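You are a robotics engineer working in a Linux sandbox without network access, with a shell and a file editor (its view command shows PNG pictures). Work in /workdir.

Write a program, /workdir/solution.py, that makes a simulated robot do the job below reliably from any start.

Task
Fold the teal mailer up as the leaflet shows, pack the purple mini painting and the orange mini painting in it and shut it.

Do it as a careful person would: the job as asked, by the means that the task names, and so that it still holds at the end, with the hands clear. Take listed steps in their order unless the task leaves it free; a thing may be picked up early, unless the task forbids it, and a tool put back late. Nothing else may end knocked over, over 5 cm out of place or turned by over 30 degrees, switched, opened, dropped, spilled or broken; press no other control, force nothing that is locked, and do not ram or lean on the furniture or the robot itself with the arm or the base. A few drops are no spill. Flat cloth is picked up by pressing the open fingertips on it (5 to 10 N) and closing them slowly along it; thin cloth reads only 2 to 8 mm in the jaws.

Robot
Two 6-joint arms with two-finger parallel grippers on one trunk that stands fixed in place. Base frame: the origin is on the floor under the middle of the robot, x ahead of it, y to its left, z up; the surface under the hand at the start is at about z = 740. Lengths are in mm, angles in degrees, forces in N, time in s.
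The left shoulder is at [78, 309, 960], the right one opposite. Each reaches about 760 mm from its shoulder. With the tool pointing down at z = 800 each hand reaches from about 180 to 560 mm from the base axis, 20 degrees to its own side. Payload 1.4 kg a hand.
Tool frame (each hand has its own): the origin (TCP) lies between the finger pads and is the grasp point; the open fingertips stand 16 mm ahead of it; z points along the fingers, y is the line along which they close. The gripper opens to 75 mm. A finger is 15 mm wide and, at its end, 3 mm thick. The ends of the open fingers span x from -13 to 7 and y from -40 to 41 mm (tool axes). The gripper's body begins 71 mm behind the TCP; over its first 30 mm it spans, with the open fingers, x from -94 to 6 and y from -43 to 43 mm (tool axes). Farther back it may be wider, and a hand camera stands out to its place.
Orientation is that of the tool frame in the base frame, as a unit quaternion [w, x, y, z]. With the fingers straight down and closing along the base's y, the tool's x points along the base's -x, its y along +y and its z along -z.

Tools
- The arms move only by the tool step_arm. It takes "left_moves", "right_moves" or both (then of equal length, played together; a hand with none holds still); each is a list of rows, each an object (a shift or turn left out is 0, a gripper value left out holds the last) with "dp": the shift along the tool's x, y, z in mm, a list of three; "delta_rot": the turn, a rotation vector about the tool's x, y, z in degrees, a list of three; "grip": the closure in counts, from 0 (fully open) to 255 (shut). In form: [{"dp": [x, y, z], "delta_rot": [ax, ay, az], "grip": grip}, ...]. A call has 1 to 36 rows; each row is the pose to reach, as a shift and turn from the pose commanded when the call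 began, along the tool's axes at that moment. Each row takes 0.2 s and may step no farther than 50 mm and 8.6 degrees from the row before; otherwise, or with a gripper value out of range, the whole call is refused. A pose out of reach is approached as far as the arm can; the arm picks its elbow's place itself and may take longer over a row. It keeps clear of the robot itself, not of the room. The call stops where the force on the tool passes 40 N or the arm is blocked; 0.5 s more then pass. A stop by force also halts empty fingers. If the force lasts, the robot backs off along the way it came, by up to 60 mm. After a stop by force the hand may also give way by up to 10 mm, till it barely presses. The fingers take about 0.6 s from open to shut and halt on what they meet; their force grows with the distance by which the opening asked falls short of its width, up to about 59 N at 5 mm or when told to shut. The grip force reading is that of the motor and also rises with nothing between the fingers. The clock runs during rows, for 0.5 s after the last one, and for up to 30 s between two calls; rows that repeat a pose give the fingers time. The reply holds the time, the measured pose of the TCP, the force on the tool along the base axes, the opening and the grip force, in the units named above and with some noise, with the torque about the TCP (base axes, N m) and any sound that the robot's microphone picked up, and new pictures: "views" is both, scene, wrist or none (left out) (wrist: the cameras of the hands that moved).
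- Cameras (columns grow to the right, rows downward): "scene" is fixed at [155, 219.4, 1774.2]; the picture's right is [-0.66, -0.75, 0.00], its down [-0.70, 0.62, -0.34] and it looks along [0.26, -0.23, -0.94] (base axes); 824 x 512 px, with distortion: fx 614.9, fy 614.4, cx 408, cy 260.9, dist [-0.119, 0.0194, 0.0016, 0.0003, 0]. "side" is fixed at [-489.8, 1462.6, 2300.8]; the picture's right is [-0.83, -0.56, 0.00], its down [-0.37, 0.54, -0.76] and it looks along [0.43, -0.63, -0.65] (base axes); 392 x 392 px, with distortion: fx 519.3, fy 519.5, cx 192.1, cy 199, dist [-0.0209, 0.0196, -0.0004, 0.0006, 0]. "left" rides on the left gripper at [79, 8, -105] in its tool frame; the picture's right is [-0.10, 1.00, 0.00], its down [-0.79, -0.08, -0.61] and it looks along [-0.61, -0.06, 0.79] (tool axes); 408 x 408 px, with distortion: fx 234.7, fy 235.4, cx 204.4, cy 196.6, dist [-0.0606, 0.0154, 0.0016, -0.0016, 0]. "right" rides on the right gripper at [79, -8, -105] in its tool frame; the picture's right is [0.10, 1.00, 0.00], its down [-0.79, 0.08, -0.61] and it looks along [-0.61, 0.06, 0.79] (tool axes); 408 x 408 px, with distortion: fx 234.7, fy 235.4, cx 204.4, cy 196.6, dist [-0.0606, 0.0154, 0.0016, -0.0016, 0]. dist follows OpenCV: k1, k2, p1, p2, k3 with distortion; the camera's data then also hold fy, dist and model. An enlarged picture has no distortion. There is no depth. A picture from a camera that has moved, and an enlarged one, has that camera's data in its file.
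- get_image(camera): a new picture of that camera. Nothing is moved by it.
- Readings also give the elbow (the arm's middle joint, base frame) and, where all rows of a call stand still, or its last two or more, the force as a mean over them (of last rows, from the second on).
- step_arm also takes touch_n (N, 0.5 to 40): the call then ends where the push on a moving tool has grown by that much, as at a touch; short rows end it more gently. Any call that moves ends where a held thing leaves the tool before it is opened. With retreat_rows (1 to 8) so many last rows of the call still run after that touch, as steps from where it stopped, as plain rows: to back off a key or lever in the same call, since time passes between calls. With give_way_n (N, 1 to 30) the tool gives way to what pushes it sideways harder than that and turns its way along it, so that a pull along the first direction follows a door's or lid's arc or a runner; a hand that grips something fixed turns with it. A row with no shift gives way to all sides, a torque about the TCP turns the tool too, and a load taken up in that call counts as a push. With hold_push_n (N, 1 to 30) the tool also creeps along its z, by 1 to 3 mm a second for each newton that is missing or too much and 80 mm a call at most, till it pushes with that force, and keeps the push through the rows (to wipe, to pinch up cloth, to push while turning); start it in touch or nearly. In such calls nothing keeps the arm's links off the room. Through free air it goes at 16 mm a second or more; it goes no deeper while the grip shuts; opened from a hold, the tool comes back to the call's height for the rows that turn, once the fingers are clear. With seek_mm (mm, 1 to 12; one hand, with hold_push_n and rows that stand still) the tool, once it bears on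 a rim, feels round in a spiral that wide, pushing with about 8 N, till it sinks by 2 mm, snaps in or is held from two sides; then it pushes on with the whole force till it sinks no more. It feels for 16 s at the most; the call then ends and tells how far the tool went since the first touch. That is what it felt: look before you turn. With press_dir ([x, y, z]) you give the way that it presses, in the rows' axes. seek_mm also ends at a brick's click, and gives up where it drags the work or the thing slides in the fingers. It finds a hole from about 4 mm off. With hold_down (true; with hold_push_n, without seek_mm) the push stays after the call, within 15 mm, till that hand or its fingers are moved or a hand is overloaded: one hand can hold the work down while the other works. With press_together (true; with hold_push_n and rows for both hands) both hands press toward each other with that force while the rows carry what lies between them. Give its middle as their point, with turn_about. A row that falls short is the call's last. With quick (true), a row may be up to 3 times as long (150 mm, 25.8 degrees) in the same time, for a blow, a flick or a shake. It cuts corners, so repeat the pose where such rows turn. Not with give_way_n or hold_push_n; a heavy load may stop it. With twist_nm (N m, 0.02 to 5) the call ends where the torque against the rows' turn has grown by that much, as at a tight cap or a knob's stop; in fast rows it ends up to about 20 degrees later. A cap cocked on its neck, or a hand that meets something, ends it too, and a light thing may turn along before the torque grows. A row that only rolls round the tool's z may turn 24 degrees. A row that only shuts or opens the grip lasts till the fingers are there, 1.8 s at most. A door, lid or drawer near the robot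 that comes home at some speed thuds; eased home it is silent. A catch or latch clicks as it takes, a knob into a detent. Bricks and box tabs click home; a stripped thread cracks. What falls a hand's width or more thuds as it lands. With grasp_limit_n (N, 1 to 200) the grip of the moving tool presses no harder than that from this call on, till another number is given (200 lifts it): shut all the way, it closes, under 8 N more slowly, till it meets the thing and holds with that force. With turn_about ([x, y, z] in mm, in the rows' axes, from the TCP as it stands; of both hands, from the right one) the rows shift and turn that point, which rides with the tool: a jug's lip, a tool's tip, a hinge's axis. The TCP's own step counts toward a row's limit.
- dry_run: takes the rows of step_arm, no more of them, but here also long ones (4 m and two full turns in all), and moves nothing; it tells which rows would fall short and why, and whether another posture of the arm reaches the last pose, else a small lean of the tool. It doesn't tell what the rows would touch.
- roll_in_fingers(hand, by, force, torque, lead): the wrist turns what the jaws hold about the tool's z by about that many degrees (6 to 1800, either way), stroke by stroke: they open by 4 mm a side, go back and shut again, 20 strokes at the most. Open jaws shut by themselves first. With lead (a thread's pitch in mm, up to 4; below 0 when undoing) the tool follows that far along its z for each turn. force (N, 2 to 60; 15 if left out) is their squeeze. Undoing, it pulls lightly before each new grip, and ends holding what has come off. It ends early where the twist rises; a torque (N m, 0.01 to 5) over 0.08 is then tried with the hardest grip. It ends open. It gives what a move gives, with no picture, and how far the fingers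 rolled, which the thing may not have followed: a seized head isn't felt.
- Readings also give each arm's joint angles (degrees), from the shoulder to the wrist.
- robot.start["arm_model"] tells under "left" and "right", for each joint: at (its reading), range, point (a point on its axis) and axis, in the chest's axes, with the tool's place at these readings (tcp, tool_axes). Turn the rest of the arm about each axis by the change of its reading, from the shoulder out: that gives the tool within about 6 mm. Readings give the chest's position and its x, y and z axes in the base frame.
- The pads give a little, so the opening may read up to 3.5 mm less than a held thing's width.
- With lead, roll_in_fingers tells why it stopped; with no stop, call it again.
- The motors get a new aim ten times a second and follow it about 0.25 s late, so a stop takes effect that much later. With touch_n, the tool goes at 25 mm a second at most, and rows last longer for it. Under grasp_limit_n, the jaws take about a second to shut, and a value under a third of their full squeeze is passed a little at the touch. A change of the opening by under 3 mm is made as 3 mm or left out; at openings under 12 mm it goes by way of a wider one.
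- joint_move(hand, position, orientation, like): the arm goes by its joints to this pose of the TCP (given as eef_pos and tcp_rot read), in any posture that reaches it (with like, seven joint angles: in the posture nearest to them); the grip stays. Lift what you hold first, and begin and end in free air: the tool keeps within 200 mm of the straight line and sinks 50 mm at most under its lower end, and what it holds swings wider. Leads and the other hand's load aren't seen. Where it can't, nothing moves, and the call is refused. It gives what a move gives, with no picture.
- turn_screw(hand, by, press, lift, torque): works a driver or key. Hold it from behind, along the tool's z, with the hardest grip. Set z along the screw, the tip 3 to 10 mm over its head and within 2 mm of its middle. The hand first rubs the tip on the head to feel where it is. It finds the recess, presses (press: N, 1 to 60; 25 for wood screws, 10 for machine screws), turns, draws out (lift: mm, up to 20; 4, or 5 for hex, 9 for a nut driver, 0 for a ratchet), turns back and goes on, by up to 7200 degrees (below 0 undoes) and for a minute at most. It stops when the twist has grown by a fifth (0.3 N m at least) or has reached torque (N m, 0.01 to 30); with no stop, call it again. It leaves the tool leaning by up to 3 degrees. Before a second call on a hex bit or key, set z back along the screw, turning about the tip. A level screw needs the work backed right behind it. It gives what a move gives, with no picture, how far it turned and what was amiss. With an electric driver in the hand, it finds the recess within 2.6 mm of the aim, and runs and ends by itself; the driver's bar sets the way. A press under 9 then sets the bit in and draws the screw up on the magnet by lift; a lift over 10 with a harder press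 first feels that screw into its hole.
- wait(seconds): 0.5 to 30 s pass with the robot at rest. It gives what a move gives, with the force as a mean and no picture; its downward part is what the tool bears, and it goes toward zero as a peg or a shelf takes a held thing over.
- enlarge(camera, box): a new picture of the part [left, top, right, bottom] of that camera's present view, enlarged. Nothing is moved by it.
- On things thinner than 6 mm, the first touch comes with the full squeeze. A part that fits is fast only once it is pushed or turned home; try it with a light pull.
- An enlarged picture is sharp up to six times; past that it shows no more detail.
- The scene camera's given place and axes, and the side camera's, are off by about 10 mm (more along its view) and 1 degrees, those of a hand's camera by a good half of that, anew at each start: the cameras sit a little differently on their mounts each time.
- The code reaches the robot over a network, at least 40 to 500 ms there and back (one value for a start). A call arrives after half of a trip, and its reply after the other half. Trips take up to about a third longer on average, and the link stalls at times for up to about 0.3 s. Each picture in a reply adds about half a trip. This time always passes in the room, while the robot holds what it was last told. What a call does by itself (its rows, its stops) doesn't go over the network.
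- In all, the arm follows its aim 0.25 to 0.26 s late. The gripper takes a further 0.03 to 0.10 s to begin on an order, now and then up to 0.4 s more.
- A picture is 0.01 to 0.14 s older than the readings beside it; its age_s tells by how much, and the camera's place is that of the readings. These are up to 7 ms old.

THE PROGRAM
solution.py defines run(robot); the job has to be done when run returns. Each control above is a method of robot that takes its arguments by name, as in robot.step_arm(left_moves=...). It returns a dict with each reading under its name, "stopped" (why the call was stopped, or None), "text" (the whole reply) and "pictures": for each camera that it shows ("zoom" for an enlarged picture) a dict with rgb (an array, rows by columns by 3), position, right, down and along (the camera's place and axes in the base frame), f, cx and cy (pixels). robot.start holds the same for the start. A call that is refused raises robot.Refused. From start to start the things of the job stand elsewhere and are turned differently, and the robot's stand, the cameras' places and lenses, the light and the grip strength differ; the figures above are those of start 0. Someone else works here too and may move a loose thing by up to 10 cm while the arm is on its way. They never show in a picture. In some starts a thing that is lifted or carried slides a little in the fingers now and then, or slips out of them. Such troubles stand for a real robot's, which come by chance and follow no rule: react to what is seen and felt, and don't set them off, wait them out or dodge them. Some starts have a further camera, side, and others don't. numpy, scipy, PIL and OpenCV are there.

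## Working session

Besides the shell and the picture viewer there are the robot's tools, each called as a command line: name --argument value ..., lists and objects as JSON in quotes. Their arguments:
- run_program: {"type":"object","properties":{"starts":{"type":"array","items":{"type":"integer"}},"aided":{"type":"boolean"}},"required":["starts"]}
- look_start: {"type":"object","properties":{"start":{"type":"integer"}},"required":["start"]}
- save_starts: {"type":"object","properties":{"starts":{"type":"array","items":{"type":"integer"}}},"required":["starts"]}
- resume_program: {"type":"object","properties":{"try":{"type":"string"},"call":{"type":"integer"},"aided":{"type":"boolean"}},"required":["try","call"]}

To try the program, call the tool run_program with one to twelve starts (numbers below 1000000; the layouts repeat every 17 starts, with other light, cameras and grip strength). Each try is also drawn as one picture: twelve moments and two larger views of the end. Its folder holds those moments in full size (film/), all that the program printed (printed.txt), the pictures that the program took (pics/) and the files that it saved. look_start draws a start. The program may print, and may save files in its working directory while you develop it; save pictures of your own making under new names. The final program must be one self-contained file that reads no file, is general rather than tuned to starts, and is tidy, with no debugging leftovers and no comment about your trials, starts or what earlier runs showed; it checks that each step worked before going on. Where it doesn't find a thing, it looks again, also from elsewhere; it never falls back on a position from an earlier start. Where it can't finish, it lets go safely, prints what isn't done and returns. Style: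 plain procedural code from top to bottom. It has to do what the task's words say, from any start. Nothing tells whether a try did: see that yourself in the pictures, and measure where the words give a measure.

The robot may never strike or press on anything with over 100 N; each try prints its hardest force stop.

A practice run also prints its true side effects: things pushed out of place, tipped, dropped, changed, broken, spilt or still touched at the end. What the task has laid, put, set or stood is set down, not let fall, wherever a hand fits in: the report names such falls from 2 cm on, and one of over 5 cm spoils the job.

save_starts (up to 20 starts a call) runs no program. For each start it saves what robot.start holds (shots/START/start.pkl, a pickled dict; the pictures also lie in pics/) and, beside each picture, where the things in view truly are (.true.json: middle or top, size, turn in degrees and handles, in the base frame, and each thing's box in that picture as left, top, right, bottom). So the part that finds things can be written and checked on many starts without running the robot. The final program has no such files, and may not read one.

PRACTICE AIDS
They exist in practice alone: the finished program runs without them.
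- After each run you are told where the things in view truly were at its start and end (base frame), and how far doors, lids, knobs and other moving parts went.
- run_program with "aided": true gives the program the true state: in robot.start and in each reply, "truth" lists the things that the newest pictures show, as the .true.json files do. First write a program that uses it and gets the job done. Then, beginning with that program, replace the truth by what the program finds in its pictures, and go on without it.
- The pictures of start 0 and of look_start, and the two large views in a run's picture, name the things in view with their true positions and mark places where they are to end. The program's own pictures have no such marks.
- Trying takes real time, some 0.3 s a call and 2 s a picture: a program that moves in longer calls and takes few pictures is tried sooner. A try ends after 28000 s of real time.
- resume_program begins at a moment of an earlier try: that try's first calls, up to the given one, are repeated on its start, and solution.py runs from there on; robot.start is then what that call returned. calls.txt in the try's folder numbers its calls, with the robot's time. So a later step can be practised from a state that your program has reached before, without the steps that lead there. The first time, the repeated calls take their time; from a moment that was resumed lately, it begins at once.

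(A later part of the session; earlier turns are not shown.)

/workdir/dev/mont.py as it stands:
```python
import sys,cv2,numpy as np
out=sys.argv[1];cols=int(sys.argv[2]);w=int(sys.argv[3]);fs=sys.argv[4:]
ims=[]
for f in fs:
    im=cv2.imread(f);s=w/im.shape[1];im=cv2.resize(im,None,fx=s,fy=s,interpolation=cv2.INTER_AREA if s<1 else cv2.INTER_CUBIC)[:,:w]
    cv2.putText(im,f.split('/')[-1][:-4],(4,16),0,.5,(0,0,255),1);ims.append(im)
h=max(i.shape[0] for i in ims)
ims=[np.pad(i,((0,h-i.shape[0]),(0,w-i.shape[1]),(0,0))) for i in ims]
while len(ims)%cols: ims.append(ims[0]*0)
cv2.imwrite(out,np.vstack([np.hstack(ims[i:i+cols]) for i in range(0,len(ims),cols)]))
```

View /workdir/runs/078_start32/film.png

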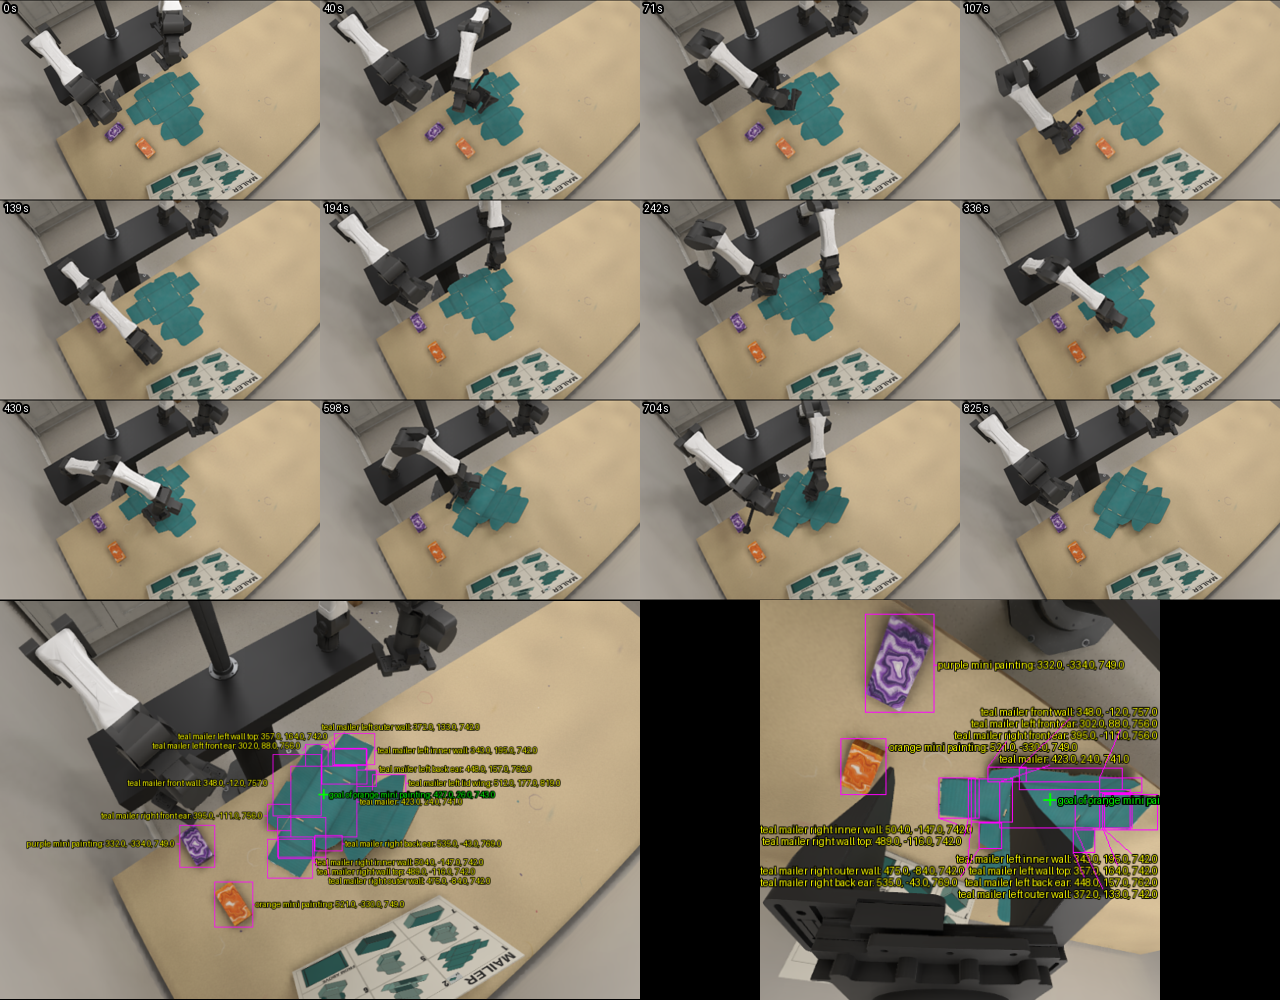

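```bash
cd /workdir/runs; grep -A1 "T768 in" 078_start32/log.txt | cut -c1-500; for s in 17 18 23 31 33; do grep -B1 -A3 "in box.*FW=[12][0-9] " 078_start$s/log.txt | cut -c1-420; done; cd ../dev; python3 mont.py /tmp/v.png 2 640 ../runs/078_start32/pics/415_zoom.png ../runs/078_start32/film/10_704s.png
```

```text
  T768 in box [419.0, 23.0, 741.0] -66.0 0 BW=42 FW=23 RBE=24
[23:F0.6 e2,2,2][32:F0.6 e1,-0,-0][41:F0.9 e1,-2,-3][49:F1.3 e2,-6,-6][49:F1.7 e1,-5,-5][49:F2.0 e2,-4,-4][58:F2.6 e1,-7,-7][58:F3.2 e1,-7,-6][58:F3.7 e1,-6,-6][67:F4.8 e2,-9,-8][67:F5.3 e2,-4,-5]  >> stopped in row 1 (right hand): the arm was blocked (hand on something outside); the commanded pose is now the measured one
   t464 r [  51.  -107.4    1.5] e[-1.7 -2.4 -0.5] o75.0/0.1
  T464 in box [408.0, 28.0, 741.0] -68.0 0 BW=47 FW=13 RBE=17 RLW=-6
[14:F0.8 e-1,-0,1][23:F1.2 e-0,-4,-2][33:F1.8 e-0,-6,-4][33:F2.4 e0,-6,-4][33:F2.8 e-0,-5,-3][42:F3.2 e1,-6,-4][42:F3.7 e1,-6,-4][42:F3.8 e0,-3,0][52:F4.1 e0,-5,-3][52:F4.3 e1,-4,-2][61:F4.2 e0,1,2][71:F4.0 e0,2,2][80:F3.6 e0,2,2][89:F3.2 e0,2,1][99:F2.7 e1,2,1][108:F2.6 e0,1,1][118:F2.4 e-0,1,1][127:F2.1 e-0,2,1][137:F2.0 e-1,2,1][146:F3.4 e-1,-1,4]   t494 r [ 51.2 -20.5  35.6] e[-0.8 -0.1  3.7] o75.0/0.1 l [ 1.9 31
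  T494 held box [408.0, 28.0, 741.0] -68.0 0 BW=47 FW=138 LFE=-7 RBE=17 RFE=-7 RLW=-6
  T503 rest box [407.0, 28.0, 741.0] -68.0 0 BW=47 FW=82 RBE=17 RLW=-6
   t669 r [  52.8 -126.8    1.5] e[  0.8 -20.   -3.7] o74.1/0.1
  T669 in box [401.0, 26.0, 741.0] -67.0 0 BW=49 FW=24 RBE=19 RLW=-6
[24:F1.0 e-1,-3,2][33:F1.2 e-1,-2,-1][41:F1.4 e-0,-4,-2][50:F1.8 e0,-6,-5][50:F2.2 e0,-6,-5][50:F2.5 e-0,-4,-4][59:F3.1 e0,-7,-6][59:F3.7 e0,-6,-5][59:F3.9 e0,-3,-2][68:F4.1 e-0,-1,-2][76:F4.4 e-0,-1,-2][85:F4.2 e-0,1,-1][94:F3.5 e0,3,-1][102:F2.6 e1,3,-1][111:F2.2 e1,0,-2][120:F2.3 e0,-2,-4][129:F2.4 e1,-3,-3][137:F1.8 e0,-2,-3][146:F2.7 e-1,-4,-1]   t706 r [ 51.6 -24.2  31.3] e[-0.4 -3.9 -0.6] o74.5/0.1 l [-0.1 35.
  T706 held box [402.0, 26.0, 741.0] -67.0 0 BW=49 FW=139 LFE=-8 RBE=19 RFE=-8 RLW=-6
  T717 rest box [402.0, 26.0, 741.0] -67.0 0 BW=49 FW=82 RBE=19 RLW=-6
   t736 r [  53.4 -105.3    5.2] e[-3.6  1.   3.2] o74.6/0.1
  T736 in box [419.0, 19.0, 741.0] -65.0 0 BW=41 FW=18 RBE=22
[15:F0.7 e1,1,1][24:F1.0 e1,-3,-1][34:F1.5 e2,-5,-3][34:F1.9 e2,-5,-3][34:F2.3 e2,-4,-2][43:F2.6 e1,-5,-3][43:F2.9 e2,-5,-3][43:F3.2 e2,-4,-2][52:F3.6 e2,-5,-4][52:F3.9 e2,-5,-4][52:F4.2 e2,-4,-3][62:F4.7 e2,-6,-5][62:F4.9 e2,-2,-1][71:F5.0 e2,-0,-0][80:F5.1 e2,-1,-2][90:F5.0 e4,1,-2][99:F4.7 e2,1,-2][109:F3.3 e4,5,1][118:F2.3 e4,3,1][127:F1.7 e3,2,1][137:F2.3 e3,-0,2][146:F4.0 e2,-2,4]   t768 r [ 54.4 -21.7  35.2] e
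  T768 held box [420.0, 19.0, 741.0] -65.0 0 BW=41 FW=142 LFE=-15 RBE=22 RFE=-15
  T777 rest box [420.0, 19.0, 741.0] -65.0 0 BW=41 FW=84 RBE=22
   t546 r [  52.5 -109.     1. ] e[ 3.8 -7.4 -2.5] o74.7/0.0
  T546 in box [398.0, 17.0, 741.0] -67.0 0 BW=47 FW=23 RBE=16 RLW=-6
[22:F0.6 e-1,2,3][31:F0.7 e-1,-1,-1][40:F1.1 e-0,-4,-4][40:F1.3 e-0,-3,-2][49:F1.7 e-0,-5,-4][49:F2.0 e-0,-5,-4][49:F2.3 e-0,-5,-3][57:F3.0 e-0,-9,-6][57:F3.5 e-0,-8,-5][57:F3.9 e0,-5,-3][66:F4.2 e0,-2,-2][75:F4.3 e-0,-1,-0][84:F4.1 e0,1,-1][93:F4.0 e0,0,-2][102:F3.4 e1,1,-2][111:F3.2 e0,-0,-2][119:F3.1 e1,-0,-2][128:F2.7 e1,-0,-2][137:F3.1 e0,-2,-0][146:F4.2 e-0,-3,1]   t575 r [ 51.7 -23.1  32.9] e[-0.3 -2.8  1. ] o
  T575 held box [399.0, 17.0, 741.0] -67.0 0 BW=47 FW=140 LFE=-10 RBE=16 RFE=-10 RLW=-6
  T585 rest box [399.0, 17.0, 741.0] -67.0 0 BW=47 FW=83 RBE=16 RLW=-6
   t555 r [  52.6 -106.7    2.6] e[1.9 0.5 0.6] o75.0/0.1
  T555 in box [396.0, 36.0, 741.0] -66.0 0 BW=47 FW=14 RBE=18
[14:F0.8 e-0,1,1][23:F1.1 e0,-1,-2][33:F1.6 e1,-4,-4][33:F2.0 e1,-4,-4][33:F2.5 e1,-4,-4][42:F2.9 e2,-5,-5][42:F3.3 e1,-5,-4][42:F3.7 e2,-5,-4][52:F3.9 e1,-3,-2][61:F4.4 e2,-6,-5][61:F4.8 e2,-4,-4][61:F5.0 e2,-1,-2][71:F4.6 e1,3,2][80:F4.2 e1,2,1][89:F3.5 e2,3,1][99:F2.5 e2,4,2][108:F1.9 e2,2,-0][118:F2.3 e1,-3,-4][127:F2.6 e0,-5,-4][137:F2.1 e1,-3,-4][146:F3.0 e1,-6,-1]   t586 r [ 52.8 -25.6  30.3] e[ 0.8 -5.2 -1.6]
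  T586 held box [396.0, 36.0, 741.0] -66.0 0 BW=47 FW=138 LFE=-6 RBE=18 RFE=-6
  T595 rest box [396.0, 36.0, 741.0] -66.0 0 BW=47 FW=81 RBE=18
```

View /tmp/v.png

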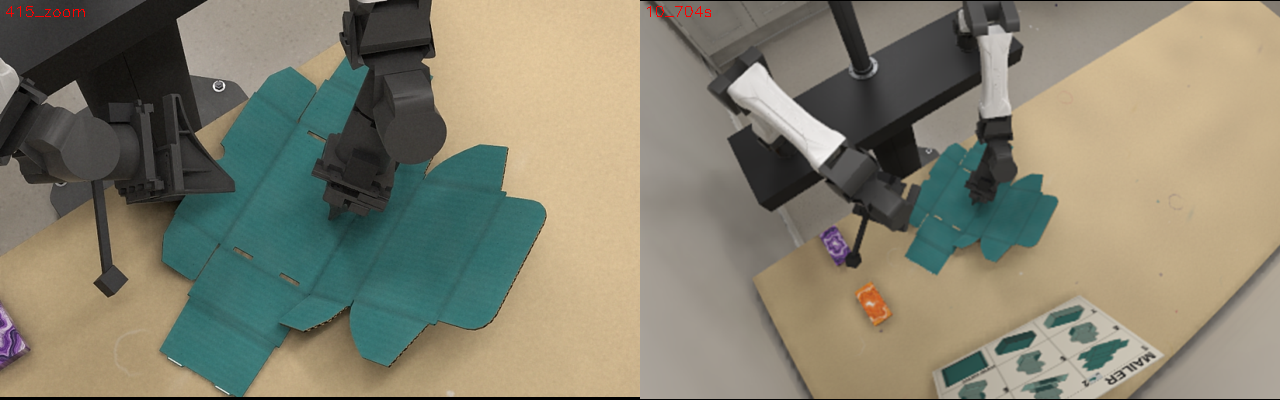

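```bash
cd /workdir/dev; wc -l src/*; cat src/10_head* src/20_arm* src/30_model*
```

```text
   74 src/10_head.py
  373 src/20_arm.py
   95 src/30_model.py
  379 src/40_vision.py
  201 src/50_handle.py
  476 src/60_fold.py
  126 src/70_lid.py
  201 src/90_main.py
 1925 total
"""Fold the teal mailer, pack the two mini paintings and shut it.

Lengths are in mm, angles in degrees, forces in N. The mailer's frame has its
origin on the table under the middle of the base panel, X to the right wall,
Y to the lid and Z up.
"""
import itertools
import re

import cv2
import numpy as np
from scipy.optimize import least_squares
from scipy.spatial import cKDTree
from scipy.spatial.distance import cdist
from scipy.spatial.transform import Rotation

S = {}  # what is known about the arms and the things, filled in by run()
SIDE = {"left": 1, "right": -1}
OTHER = {"left": "right", "right": "left"}
TABLE = 740.0


class Trouble(Exception):
    """A step could not be done or did not have its effect."""


# ---------------------------------------------------------------- geometry

def vec(*values):
    return np.array(values, float)


UP = vec(0, 0, 1)


def unit(v):
    return np.asarray(v, float) / np.linalg.norm(v)


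def sin(degrees):
    return np.sin(np.radians(degrees))


def cos(degrees):
    return np.cos(np.radians(degrees))


def wrap(degrees):
    return (degrees + 180) % 360 - 180


def rot(vector):
    """Rotation matrix of a rotation vector in degrees."""
    return cv2.Rodrigues(np.radians(np.asarray(vector, float)))[0]


def rotvec(matrix):
    return np.degrees(Rotation.from_matrix(matrix).as_rotvec())


def tool_axes(z, y):
    """Orientation with the fingers along z that closes as nearly along y as it can."""
    z = unit(z)
    y = unit(y - z * (z @ y))
    return np.column_stack([np.cross(y, z), y, z])


def leaning(toward, degrees):
    """Direction of the fingers when the wrist leans that far toward a level direction."""
    return -UP * cos(degrees) - unit(toward) * sin(degrees)


DOWN = tool_axes(-UP, vec(0, 1, 0))

# ---------------------------------------------------------------- the arms

WRIST_TO_TCP = vec(44.05, 0, 166.25)
FLANGE = vec([0, 0, 1], [0, 1, 0], [-1, 0, 0])
TIP = vec(2, 0, 16)  # end of the shut fingers, in the tool frame
STIFFNESS = np.radians([80, 80, 80, 10, 10, 10])  # N m for each degree of lag
FRICTION = vec(.25, .85, .58, .52, .57, .38)  # lag at which a joint starts to move
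FLEX = vec(.04, .04, .04, .4, .4, .4)  # degrees for each N m, unseen by the motors
PLAY = vec(.19, .05, .04, .07, .06, .06)
SHUT, OPEN = 0.0, 75.0
GRIP = 20
FINGER_BALLS = vec((2, 1, 12, 6), (-5, 3, -2, 12), (-5, 5, -20, 13), (-28, 5, -22, 13), (-5, 10, -42, 14),
                   (-32, 10, -42, 15), (-58, 10, -45, 15), (-84, 10, -54, 14))
BODY_BALLS = vec(*[(x, y, -70, 19) for x in (-82, -57, -31, -6) for y in (-29, 0, 29)],
                 *[(-44, 0, z, 33) for z in (-105, -135, -165)], *[(x, 0, -119, 12) for x in (5, 28, 50)], (85, 0, -118, 26))


def arm_pose(hand, q):
    """TCP, orientation, and the joints' axes and places for six joint angles."""
    swing = rot([0, 0, q[0]])
    base = vec(60, 300 * SIDE[hand], 960)
    upper, fore, link = (swing @ rot([0, a, 0]) for a in np.cumsum(q[1:4]))
    shoulder = base + swing @ vec(20, 0, 0)
    elbow = shoulder + upper @ vec(0, 0, 264)
    pitch = elbow + fore @ vec(245, 0, 60)
    wrist = pitch + link @ vec(74.05, 0, 0)
    yawed = link @ rot([0, 0, q[4]])
    axes = yawed @ rot([q[5], 0, 0]) @ FLANGE
    joints = vec(UP, swing[:, 1], swing[:, 1], swing[:, 1], link[:, 2], yawed[:, 0])
    return wrist + axes @ WRIST_TO_TCP, axes, joints, vec(base, shoulder, elbow, pitch, wrist, wrist)


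def arm_joints(hand, tcp, axes):
    """Joint angles for a pose, and how many degrees they stay within their ranges."""
    wrist = tcp - axes @ WRIST_TO_TCP - vec(60, 300 * SIDE[hand], 960)
    swing = np.arctan2(wrist[1], wrist[0])
    m = rot([0, 0, -np.degrees(swing)]) @ axes @ FLANGE.T
    pitch = np.arctan2(-m[2, 0], m[0, 0])
    r = np.hypot(*wrist[:2]) - 20 - 74.05 * np.cos(pitch)
    z = wrist[2] + 74.05 * np.sin(pitch)
    upper, fore = 264.0, np.hypot(245, 60)
    spare = upper + fore - np.hypot(r, z)
    d = np.clip(np.hypot(r, z), 50, upper + fore - .01)
    shoulder = np.arctan2(r, z) - np.arccos((upper ** 2 + d * d - fore ** 2) / (2 * upper * d))
    elbow = np.pi - np.arccos((upper ** 2 + fore ** 2 - d * d) / (2 * upper * fore)) - np.arctan2(245, 60)
    q = np.degrees([swing, shoulder, elbow, pitch - shoulder - elbow,
                    np.arcsin(np.clip(m[1, 0], -1, 1)), np.arctan2(-m[1, 2], m[1, 1])])
    return q, min(88 - abs(q[3]), 88 - abs(q[4]), 118 - abs(q[5]), 85 - q[2], q[2] + 70, spare - 2)


def weight_torque(hand, q):
    _, axes, joints, at = arm_pose(hand, q)
    masses = [(1.4, (at[1] + at[2]) / 2, 2), (1.0, (at[2] + at[3]) / 2, 3), (.45, (at[3] + at[4]) / 2, 4),
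              (.4, at[4] + axes @ vec(0, 0, 25), 5), (.7, at[4] + axes @ vec(2, 0, 85), 6)]
    torque = np.zeros(6)
    for kg, centre, carried_by in masses:
        lever = (centre - at[:carried_by]) / 1000
        torque[:carried_by] += (joints[:carried_by] * np.cross(lever, -9.81 * kg * UP)).sum(1)
    return torque


def lever_arms(hand, q, tip):
    """Joint torques (rows) for unit forces (columns) at a point of the tool."""
    tcp, axes, joints, at = arm_pose(hand, q)
    return np.cross(joints, tcp + axes @ tip - at) / 1000


def give(hand, q, lead, load):
    """How far the links stand from the motors' readings, apart from the zero offsets."""
    return FLEX * (weight_torque(hand, q) - load) - PLAY * lead / FRICTION


def read_pose(hand):
    reply = S["reply"]
    w, x, y, z = reply[hand + "_tcp_rot"]
    return vec(*reply[hand + "_eef_pos"]), Rotation.from_quat([x, y, z, w]).as_matrix()


def read_joints(hand):
    """The links' angles as well as they are known, without the zero offsets."""
    arm = S[hand]
    q = arm_joints(hand, *read_pose(hand))[0]
    return q + give(hand, q, arm["lead"], lever_arms(hand, q, arm["tip"]) @ arm["push"])


def true_pose(hand):
    return arm_pose(hand, read_joints(hand) + S[hand]["zero"])[:2]


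def true_tip(hand):
    tcp, axes = true_pose(hand)
    return tcp + axes @ S[hand]["tip"]


def opening(hand):
    return S["reply"][hand + "_opening"]


def take_over(hand):
    """Start planning afresh from where the arm stands."""
    arm = S[hand]
    arm.update(command=read_pose(hand), lead=np.zeros(6), trim=np.zeros(6), push=np.zeros(3))
    arm["pose"] = true_pose(hand)


def way(point, axes, width=None, push=(0, 0, 0), tip=TIP):
    """A waypoint: where a point of the tool is to be, and the force that it is to exert."""
    return dict(point=vec(*point), axes=axes, width=width, push=vec(*push), tip=tip)


def raised(waypoint, height):
    """The waypoint higher up, without its push."""
    return dict(waypoint, point=waypoint["point"] + height * UP, push=np.zeros(3))


def beam_gap(hand, q, width):
    """How far the hand and its wrist stay from the beam that carries the arms."""
    tcp, axes, _, joints = arm_pose(hand, q)
    jaw = 22 + width / 2
    parts = vec((85, 0, -118), (-44, 0, -100), (-80, -30, -70), (-80, 30, -70), (0, jaw, -50), (0, -jaw, -50))
    beyond = np.vstack([joints[3:5], tcp + parts @ axes.T])[:, ::2] - (159, 852)
    distance = np.linalg.norm(np.maximum(beyond, 0), axis=1) + np.minimum(beyond.max(1), 0)
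    return (distance - (49, 38, 23, 37, 30, 30, 24, 24)).min()


def margin(hand, waypoint):
    """About how many degrees the command for a waypoint stays within what the arm may do."""
    q, spare = arm_joints(hand, waypoint["point"] - waypoint["axes"] @ waypoint["tip"], waypoint["axes"])
    if spare < 0:
        return spare
    q = q - S[hand]["zero"] + lever_arms(hand, q, waypoint["tip"]) @ waypoint["push"] * (1 / STIFFNESS + FLEX)
    width = OPEN if waypoint["width"] is None else waypoint["width"]
    return min(arm_joints(hand, *arm_pose(hand, q)[:2])[1], beam_gap(hand, q, width) / 3)


def motor_aim(hand, tcp, axes, push, tip):
    """Joint command that gets the tool to a true pose against friction, flex and a load."""
    arm = S[hand]
    q = arm_joints(hand, tcp, axes)[0]
    arm["lead"] = np.clip(arm["lead"] + 6 * (q - arm_joints(hand, *arm["pose"])[0]), -FRICTION, FRICTION)
    arm.update(pose=(tcp, axes), push=push, tip=tip)
    load = lever_arms(hand, q, tip) @ push
    return q - arm["zero"] - give(hand, q, arm["lead"], load) + arm["lead"] + arm["trim"] + load / STIFFNESS


def call(control, **arguments):
    """Use one of the robot's controls, keeping its readings and counting the clicks that it heard."""
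    reply = S["reply"] = getattr(S["robot"], control)(**arguments)
    S["clicks"] += "".join(re.findall("heard:.*", reply["text"])).count("click")
    return reply


def send(rows, **options):
    """Play lists of (joint command, opening), one for each hand that moves.

    Card that comes away from a finger pad ends a call early; the rest is then played on.
    """
    done, total = 0, len(next(iter(rows.values())))
    for _ in range(total // 30 + 8):
        steps = {}
        for hand, own in rows.items():
            start, start_axes = S[hand]["command"]
            poses = [arm_pose(hand, q)[:2] for q, _ in own[done:done + 33]]
            steps[hand] = vec(*[np.r_[start_axes.T @ (tcp - start), rotvec(start_axes.T @ axes)] for tcp, axes in poses])
            S[hand]["command"] = poses[-1]
        extra = int(max(max(np.linalg.norm(own[0, :3]) / 48, np.linalg.norm(own[0, 3:]) / 8.4) for own in steps.values()))
        moves = {}
        for hand, own in steps.items():
            eased = [own[0] * (k + 1) / (extra + 1) for k in range(extra)] + list(own)
            moves[hand + "_moves"] = [dict(dp=step[:3].tolist(), delta_rot=step[3:].tolist()) for step in eased]
            for row, (_, width) in zip(moves[hand + "_moves"][extra:], rows[hand][done:]):
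                if width is not None:
                    row["grip"] = int(np.clip(round(255 * (1 - width / OPEN)), 0, 255))
        reply = call("step_arm", **moves, **options)
        if reply["stopped"] and "left the tool" in reply["text"]:
            done = min(total - 1, done + max(0, int(re.search(r"in row (\d+)", reply["text"])[1]) - 1 - extra))
            for hand in rows:
                S[hand]["command"] = read_pose(hand)
        elif reply["stopped"] or "out of reach" in reply["text"]:
            for hand in SIDE if reply["stopped"] else rows:
                take_over(hand)
            raise Trouble("a move was cut short: %s" % (reply["stopped"] or "out of reach"))
        else:
            done += 33
            if done >= total:
                return
    raise Trouble("a move was cut short again and again")


def move(paths, step=22, turn=5, dwell=0, **options):
    """Take each hand in paths along straight lines through its waypoints, all in step."""
    for hand, path in paths.items():
        if min(arm_joints(hand, w["point"] - w["axes"] @ w["tip"], w["axes"])[1] for w in path) < 0:
            raise Trouble("the %s arm can't reach a waypoint" % hand)
    rows = {hand: [] for hand in paths}
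    for index in range(max(map(len, paths.values()))):
        legs, count = {}, 1
        for hand, path in paths.items():
            goal = path[min(index, len(path) - 1)]
            tcp, axes = S[hand]["pose"]
            point, push = tcp + axes @ goal["tip"], S[hand]["push"]
            shift, twist, more = goal["point"] - point, rotvec(axes.T @ goal["axes"]), goal["push"] - push
            legs[hand] = point, axes, push, shift, twist, more, goal
            count = max(count, np.linalg.norm(shift) / step, np.linalg.norm(twist) / turn, np.linalg.norm(more) / 1.5)
        for part in np.linspace(0, 1, int(np.ceil(count)) + 1)[1:]:
            for hand, (point, axes, push, shift, twist, more, goal) in legs.items():
                now = axes @ rot(twist * part)
                q = motor_aim(hand, point + shift * part - now @ goal["tip"], now, push + more * part, goal["tip"])
                rows[hand].append((q, goal["width"]))
    send({hand: own + own[-1:] * dwell for hand, own in rows.items()}, **options)


def settle(*hands):
    """Nudge free hands the rest of the way that joint friction kept them from."""
    for _ in range(3):
        rows = {}
        for hand in hands:
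            arm = S[hand]
            tcp, axes = arm["pose"]
            if np.linalg.norm(true_tip(hand) - tcp - axes @ arm["tip"]) < .9:
                continue
            error = arm_joints(hand, tcp, axes)[0] - read_joints(hand) - arm["zero"]
            lag = error + arm["lead"] + arm["trim"]
            sign = np.sign(error)
            lead = np.where(abs(error) > .07, sign * np.maximum(sign * lag, .75 * FRICTION), lag - error)
            arm["lead"] = np.clip(lead, -FRICTION, FRICTION)
            arm["trim"] = np.clip(lead - arm["lead"], -FRICTION, FRICTION)
            rows[hand] = [(motor_aim(hand, tcp, axes, arm["push"], arm["tip"]), None)]
        if not rows:
            return
        send(rows)


def here(hand, shift=(0, 0, 0), width=None, push=(0, 0, 0)):
    """The hand's present waypoint, shifted."""
    tcp, axes = S[hand]["pose"]
    tip = S[hand]["tip"]
    return way(tcp + axes @ tip + shift, axes, width, push, tip)


def eased(hand):
    """A waypoint where the hand has truly got to, with no push."""
    return dict(here(hand), point=true_tip(hand))


def catch_up(points, share=(1, 1, 1), most=25):
    """Aim farther and farther beyond given points, till fingertips that are held back get there."""
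    for _ in range(4):
        lags = {hand: (point - true_tip(hand)) * share for hand, point in points.items()}
        if max(map(np.linalg.norm, lags.values())) < 1.5:
            return
        paths = {hand: [here(hand, .8 * lag, push=S[hand]["push"])] for hand, lag in lags.items()}
        if max(np.linalg.norm(paths[hand][0]["point"] - point) for hand, point in points.items()) > most:
            return
        move(paths, step=4)


def swing_path(hand, start, goal):
    """Waypoints from start to goal by way of the joints, so that no joint passes its end, without dipping."""
    first, last = (arm_joints(hand, w["point"] - w["axes"] @ w["tip"], w["axes"])[0] for w in (start, goal))
    height = (start["point"] + start["axes"] @ (goal["tip"] - start["tip"]))[2]
    path = []
    for part in np.linspace(0, 1, 3 + int(np.abs(last - first).max() / 8))[1:]:
        tcp, axes = arm_pose(hand, first + (last - first) * part)[:2]
        point = tcp + axes @ goal["tip"]
        point[2] = max(point[2], min(TABLE + 200, height + (goal["point"][2] - height) * part))
        path.append(dict(goal, point=point, axes=axes))
    return path


def hand_balls(hand, waypoint, width):
    """Centres and radii of balls that cover a hand and its forearm."""
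    tcp = waypoint["point"] - waypoint["axes"] @ waypoint["tip"]
    _, _, spindles, joints = arm_pose(hand, arm_joints(hand, tcp, waypoint["axes"])[0])
    balls = np.vstack([(FINGER_BALLS + (0, width / 2, 0, 0)) * (1, side, 1, 1) for side in (1, -1)] + [BODY_BALLS])
    links = np.vstack([np.linspace(joints[4], joints[3], 3), np.linspace(joints[3], joints[2], 8), joints[4] + 64 * spindles[4]])
    return np.vstack([tcp + balls[:, :3] @ waypoint["axes"].T, links]), np.r_[balls[:, 3], np.full(len(links), 44)]


def arm_gap(own, other):
    """The room between two arms' balls, beyond the berth that the robot keeps."""
    return (cdist(own[0], other[0]) - 1.6 * (own[1][:, None] + other[1])).min()


def route(hand, start, goal):
    """The shortest of a few ways that keeps clear of the mailer, the table and the other arm, and what room it lacks."""
    card = cKDTree(mailer_points())
    other = hand_balls(OTHER[hand], here(OTHER[hand]), opening(OTHER[hand]))
    widths = {opening(hand), opening(hand) if goal["width"] is None else goal["width"]}

    def room(waypoint):
        gaps = [(5 * margin(hand, waypoint) + 10, (card.query(centres)[0] - radii).min(), (centres[:, 2] - radii).min() - TABLE,
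                 arm_gap((centres, radii), other))
                for centres, radii in (hand_balls(hand, waypoint, width) for width in widths)]
        return np.min(gaps, 0)

    def lack(path, needed):
        return max(0, (needed - vec(*map(room, path))).max())

    def detours(end, needed):
        """Straight ways out from one end, with their lengths and what room they lack."""
        shifts = [vec(-back, out * SIDE[hand], up) for up in (0, 40, 90, 140) for out in (0, 70, 140) for back in (0, 60)]
        for shift in shifts + [-distance * end["axes"][:, 2] for distance in (50, 100)]:
            steps = [dict(end, point=end["point"] + shift * part) for part in (.25, .5, .75, 1)]
            yield np.linalg.norm(shift), lack(steps, needed), steps[-1]

    first, last = (np.minimum(room(end) - 1, 15) for end in (start, goal))
    direct, best = swing_path(hand, start, goal), (np.inf, [])
    if not lack(direct, np.minimum(first, last)):
        return 0, direct
    needed = np.r_[15, 15, 15, min(first[3], last[3])]
    pairs = itertools.product(detours(start, first), detours(goal, last))
    for (_, early, out), (_, late, back) in sorted(pairs, key=lambda p: p[0][0] + p[1][0] + 50 * (p[0][1] + p[1][1]))[:200]:
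        swing = [out] + swing_path(hand, out, back)
        best = min(best, (max(early, late, lack(swing, needed)), swing + [goal]), key=lambda option: option[0])
        if best[0] <= 0:
            break
    return best


def parking(hand):
    return way((290, 35 + 295 * SIDE[hand], 960), rot(-25 * SIDE[hand] * UP) @ rot([0, -5, 0]) @ DOWN, OPEN)


def travel(hand, goal):
    """Take a hand through free air to a goal, by way of its parking place if need be."""
    lack, path = route(hand, here(hand), goal)
    if lack > 8:
        stop = dict(parking(hand), width=None)
        legs = route(hand, here(hand), stop), route(hand, stop, goal)
        print('  LACK', hand, round(lack), round(legs[0][0]), round(legs[1][0]), __import__('sys')._getframe(1).f_code.co_name)
        if max(legs[0][0], legs[1][0]) < lack - 3:
            path = legs[0][1] + legs[1][1]
    move({hand: path}, step=36, turn=7, grasp_limit_n=200)


def park(*hands):
    """Take hands that are not there yet to their parking places, the one with the freer way first."""
    away = [hand for hand in hands if np.linalg.norm(here(hand)["point"] - parking(hand)["point"]) > 5 or opening(hand) < OPEN - 3]
    if len(away) > 1:
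        away.sort(key=lambda hand: route(hand, here(hand), parking(hand))[0])
    for hand in away:
        travel(hand, parking(hand))


def backed(waypoint, distance):
    """The waypoint drawn back along the fingers, without its push."""
    return dict(waypoint, point=waypoint["point"] - distance * waypoint["axes"][:, 2], push=np.zeros(3))


def withdraw(hand):
    """Set down or let go of whatever the hand is at, and draw it back as far as the arm allows."""
    while hand == "right" and holds_painting() and TABLE + 5 < true_tip(hand)[2] < here(hand)["point"][2] + 8:
        move({hand: [here(hand, -4 * UP)]})
    move({hand: [dict(eased(hand), width=min(OPEN, opening(hand) + 20))]}, dwell=2, grasp_limit_n=200)
    ways = [backed(here(hand), 60), raised(backed(here(hand), 30), 40), raised(here(hand), 50), here(hand)]
    move({hand: [max(ways, key=lambda waypoint: min(margin(hand, waypoint), 2))]}, step=12)


def free_hands():
    """After a step has gone wrong, bring both hands to their parking places."""
    for act in (withdraw, park, park):
        for hand in ("right", "left"):
            try:
                act(hand)
            except Trouble as trouble:
                print("while freeing the %s hand, %s" % (hand, trouble))
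    for hand in SIDE:
        tcp, axes = S[hand]["command"]
        x, y, z, w = Rotation.from_matrix(axes).as_quat()
        call("joint_move", hand=hand, position=tcp.tolist(), orientation=[w, x, y, z])


# ---------------------------------------------------------------- the mailer's shape

def mirrored(half):
    """Outline from its right half."""
    return half + [(-x, y) for x, y in half[::-1] if x]


def make_panels():
    """For each panel: its parent, a point of its crease, the way it extends, and its flat outline."""
    panels = {
        "base": (None, (0, 0), (0, 0), mirrored([(88.2, -56.5), (88.2, 56.5)])),
        "front": ("base", (0, -56.5), (0, -1), mirrored(
            [(0, -108.5), (5.5, -109.9), (9.5, -113.9), (10.9, -119.3), (85.8, -119.3), (85.8, -56.5)])),
        "back": ("base", (0, 56.5), (0, 1), mirrored([(85.8, 56.5), (85.8, 119.4)])),
        "lid": ("back", (0, 119.4), (0, 1), mirrored([(77.8, 119.4), (77.8, 228.6)])),
        "flap": ("lid", (0, 228.6), (0, 1), mirrored(
            [(72.5, 228.6), (72.5, 262), (70.8, 270.6), (66, 278), (58.9, 282.7), (50.2, 284.3)])),
    }
    ear = [(85, 59.8), (133.6, 59.8), (137.6, 63.8), (137.6, 101.4), (112.3, 115.4), (85, 117.2)]
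    for hand in SIDE:
        s = -SIDE[hand]
        sided = {
            "front ear": ("front", 85, [(x, -y) for x, y in ear]),
            "back ear": ("back", 85, ear),
            "outer": ("base", 88.2, [(88.2, -57.9), (151.7, -57.9), (151.7, 57.9), (88.2, 57.9)]),
            "top": (hand + " outer", 151.2, [(151.7, -53.7), (158, -53.7), (158, 53.7), (151.7, 53.7)]),
            "inner": (hand + " top", 158, [(158, -53.7), (219.4, -50.8), (219.4, -40), (222.5, -38.3), (222.5, -20.3),
                                           (219.4, -18.5), (219.4, 18.5), (222.5, 20.3), (222.5, 38.3), (219.4, 40),
                                           (219.4, 50.8), (158, 53.7)]),
            "wing": ("lid", 77.3, [(77.8, 122.1), (85.9, 123.3), (95, 126.9), (104.1, 133.5), (113, 142.1),
                                   (122, 153.7), (130.9, 167.4), (130.9, 202.5), (77.8, 221.2)]),
        }
        for name, (parent, crease, outline) in sided.items():
            panels[hand + " " + name] = (parent, (s * crease, 0), (s, 0), [(s * x, y) for x, y in outline])
    return panels


PANELS = make_panels()
HALF = 1.5  # half the card's thickness


def edge_samples(outline):
    """Points along an outline in the card's middle plane, and their outward normals."""
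    corners = vec(*outline)
    following = np.roll(corners, -1, 0)
    sense = np.sign((corners[:, 0] * following[:, 1] - corners[:, 1] * following[:, 0]).sum())
    points, normals = [], []
    for a, b in zip(corners, following):
        length = np.linalg.norm(b - a)
        for along in np.linspace(2, length - 2, int(length / 4)) if length > 6 else []:
            points.append([*(a + (b - a) * along / length), HALF])
            normals.append(sense * vec(b[1] - a[1], a[0] - b[0], 0) / length)
    return vec(*points), vec(*normals)


EDGES = {name: edge_samples(panel[3]) for name, panel in PANELS.items()}


def panel_frames(place, folds):
    """Rotation and shift that take each panel from the flat blank to where it stands."""
    frames = {}
    for name, (parent, crease, outward, _) in PANELS.items():
        if parent is None:
            frames[name] = rot([0, 0, place[2]]), vec(place[0], place[1], TABLE)
            continue
        turn = rot(np.cross(vec(*outward, 0), UP) * folds.get(name, 0))
        pivot = vec(*crease, HALF)
        axes, shift = frames[parent]
        frames[name] = axes @ turn, shift + axes @ (pivot - turn @ pivot)
    return frames


def fold(name):
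    return S["folds"].get(name, 0)


def mailer_points():
    """Points all over the panels as they are known to stand."""
    clouds = [np.zeros((1, 3))]
    for name, (axes, shift) in panel_frames(S["place"], S["folds"]).items() if S["folds"] else ():
        rim = EDGES[name][0]
        clouds += [(rim + (rim.mean(0) - rim) * part) @ axes.T + shift for part in (0, .25, .5, .75)]
    return np.vstack(clouds)


def at(x, y, z):
    """A point of the mailer's frame in the base frame."""
    return vec(S["place"][0], S["place"][1], TABLE) + along(x, y, z)


def along(x, y, z):
    """A direction of the mailer's frame in the base frame."""
    return rot([0, 0, S["place"][2]]) @ vec(x, y, z)
```

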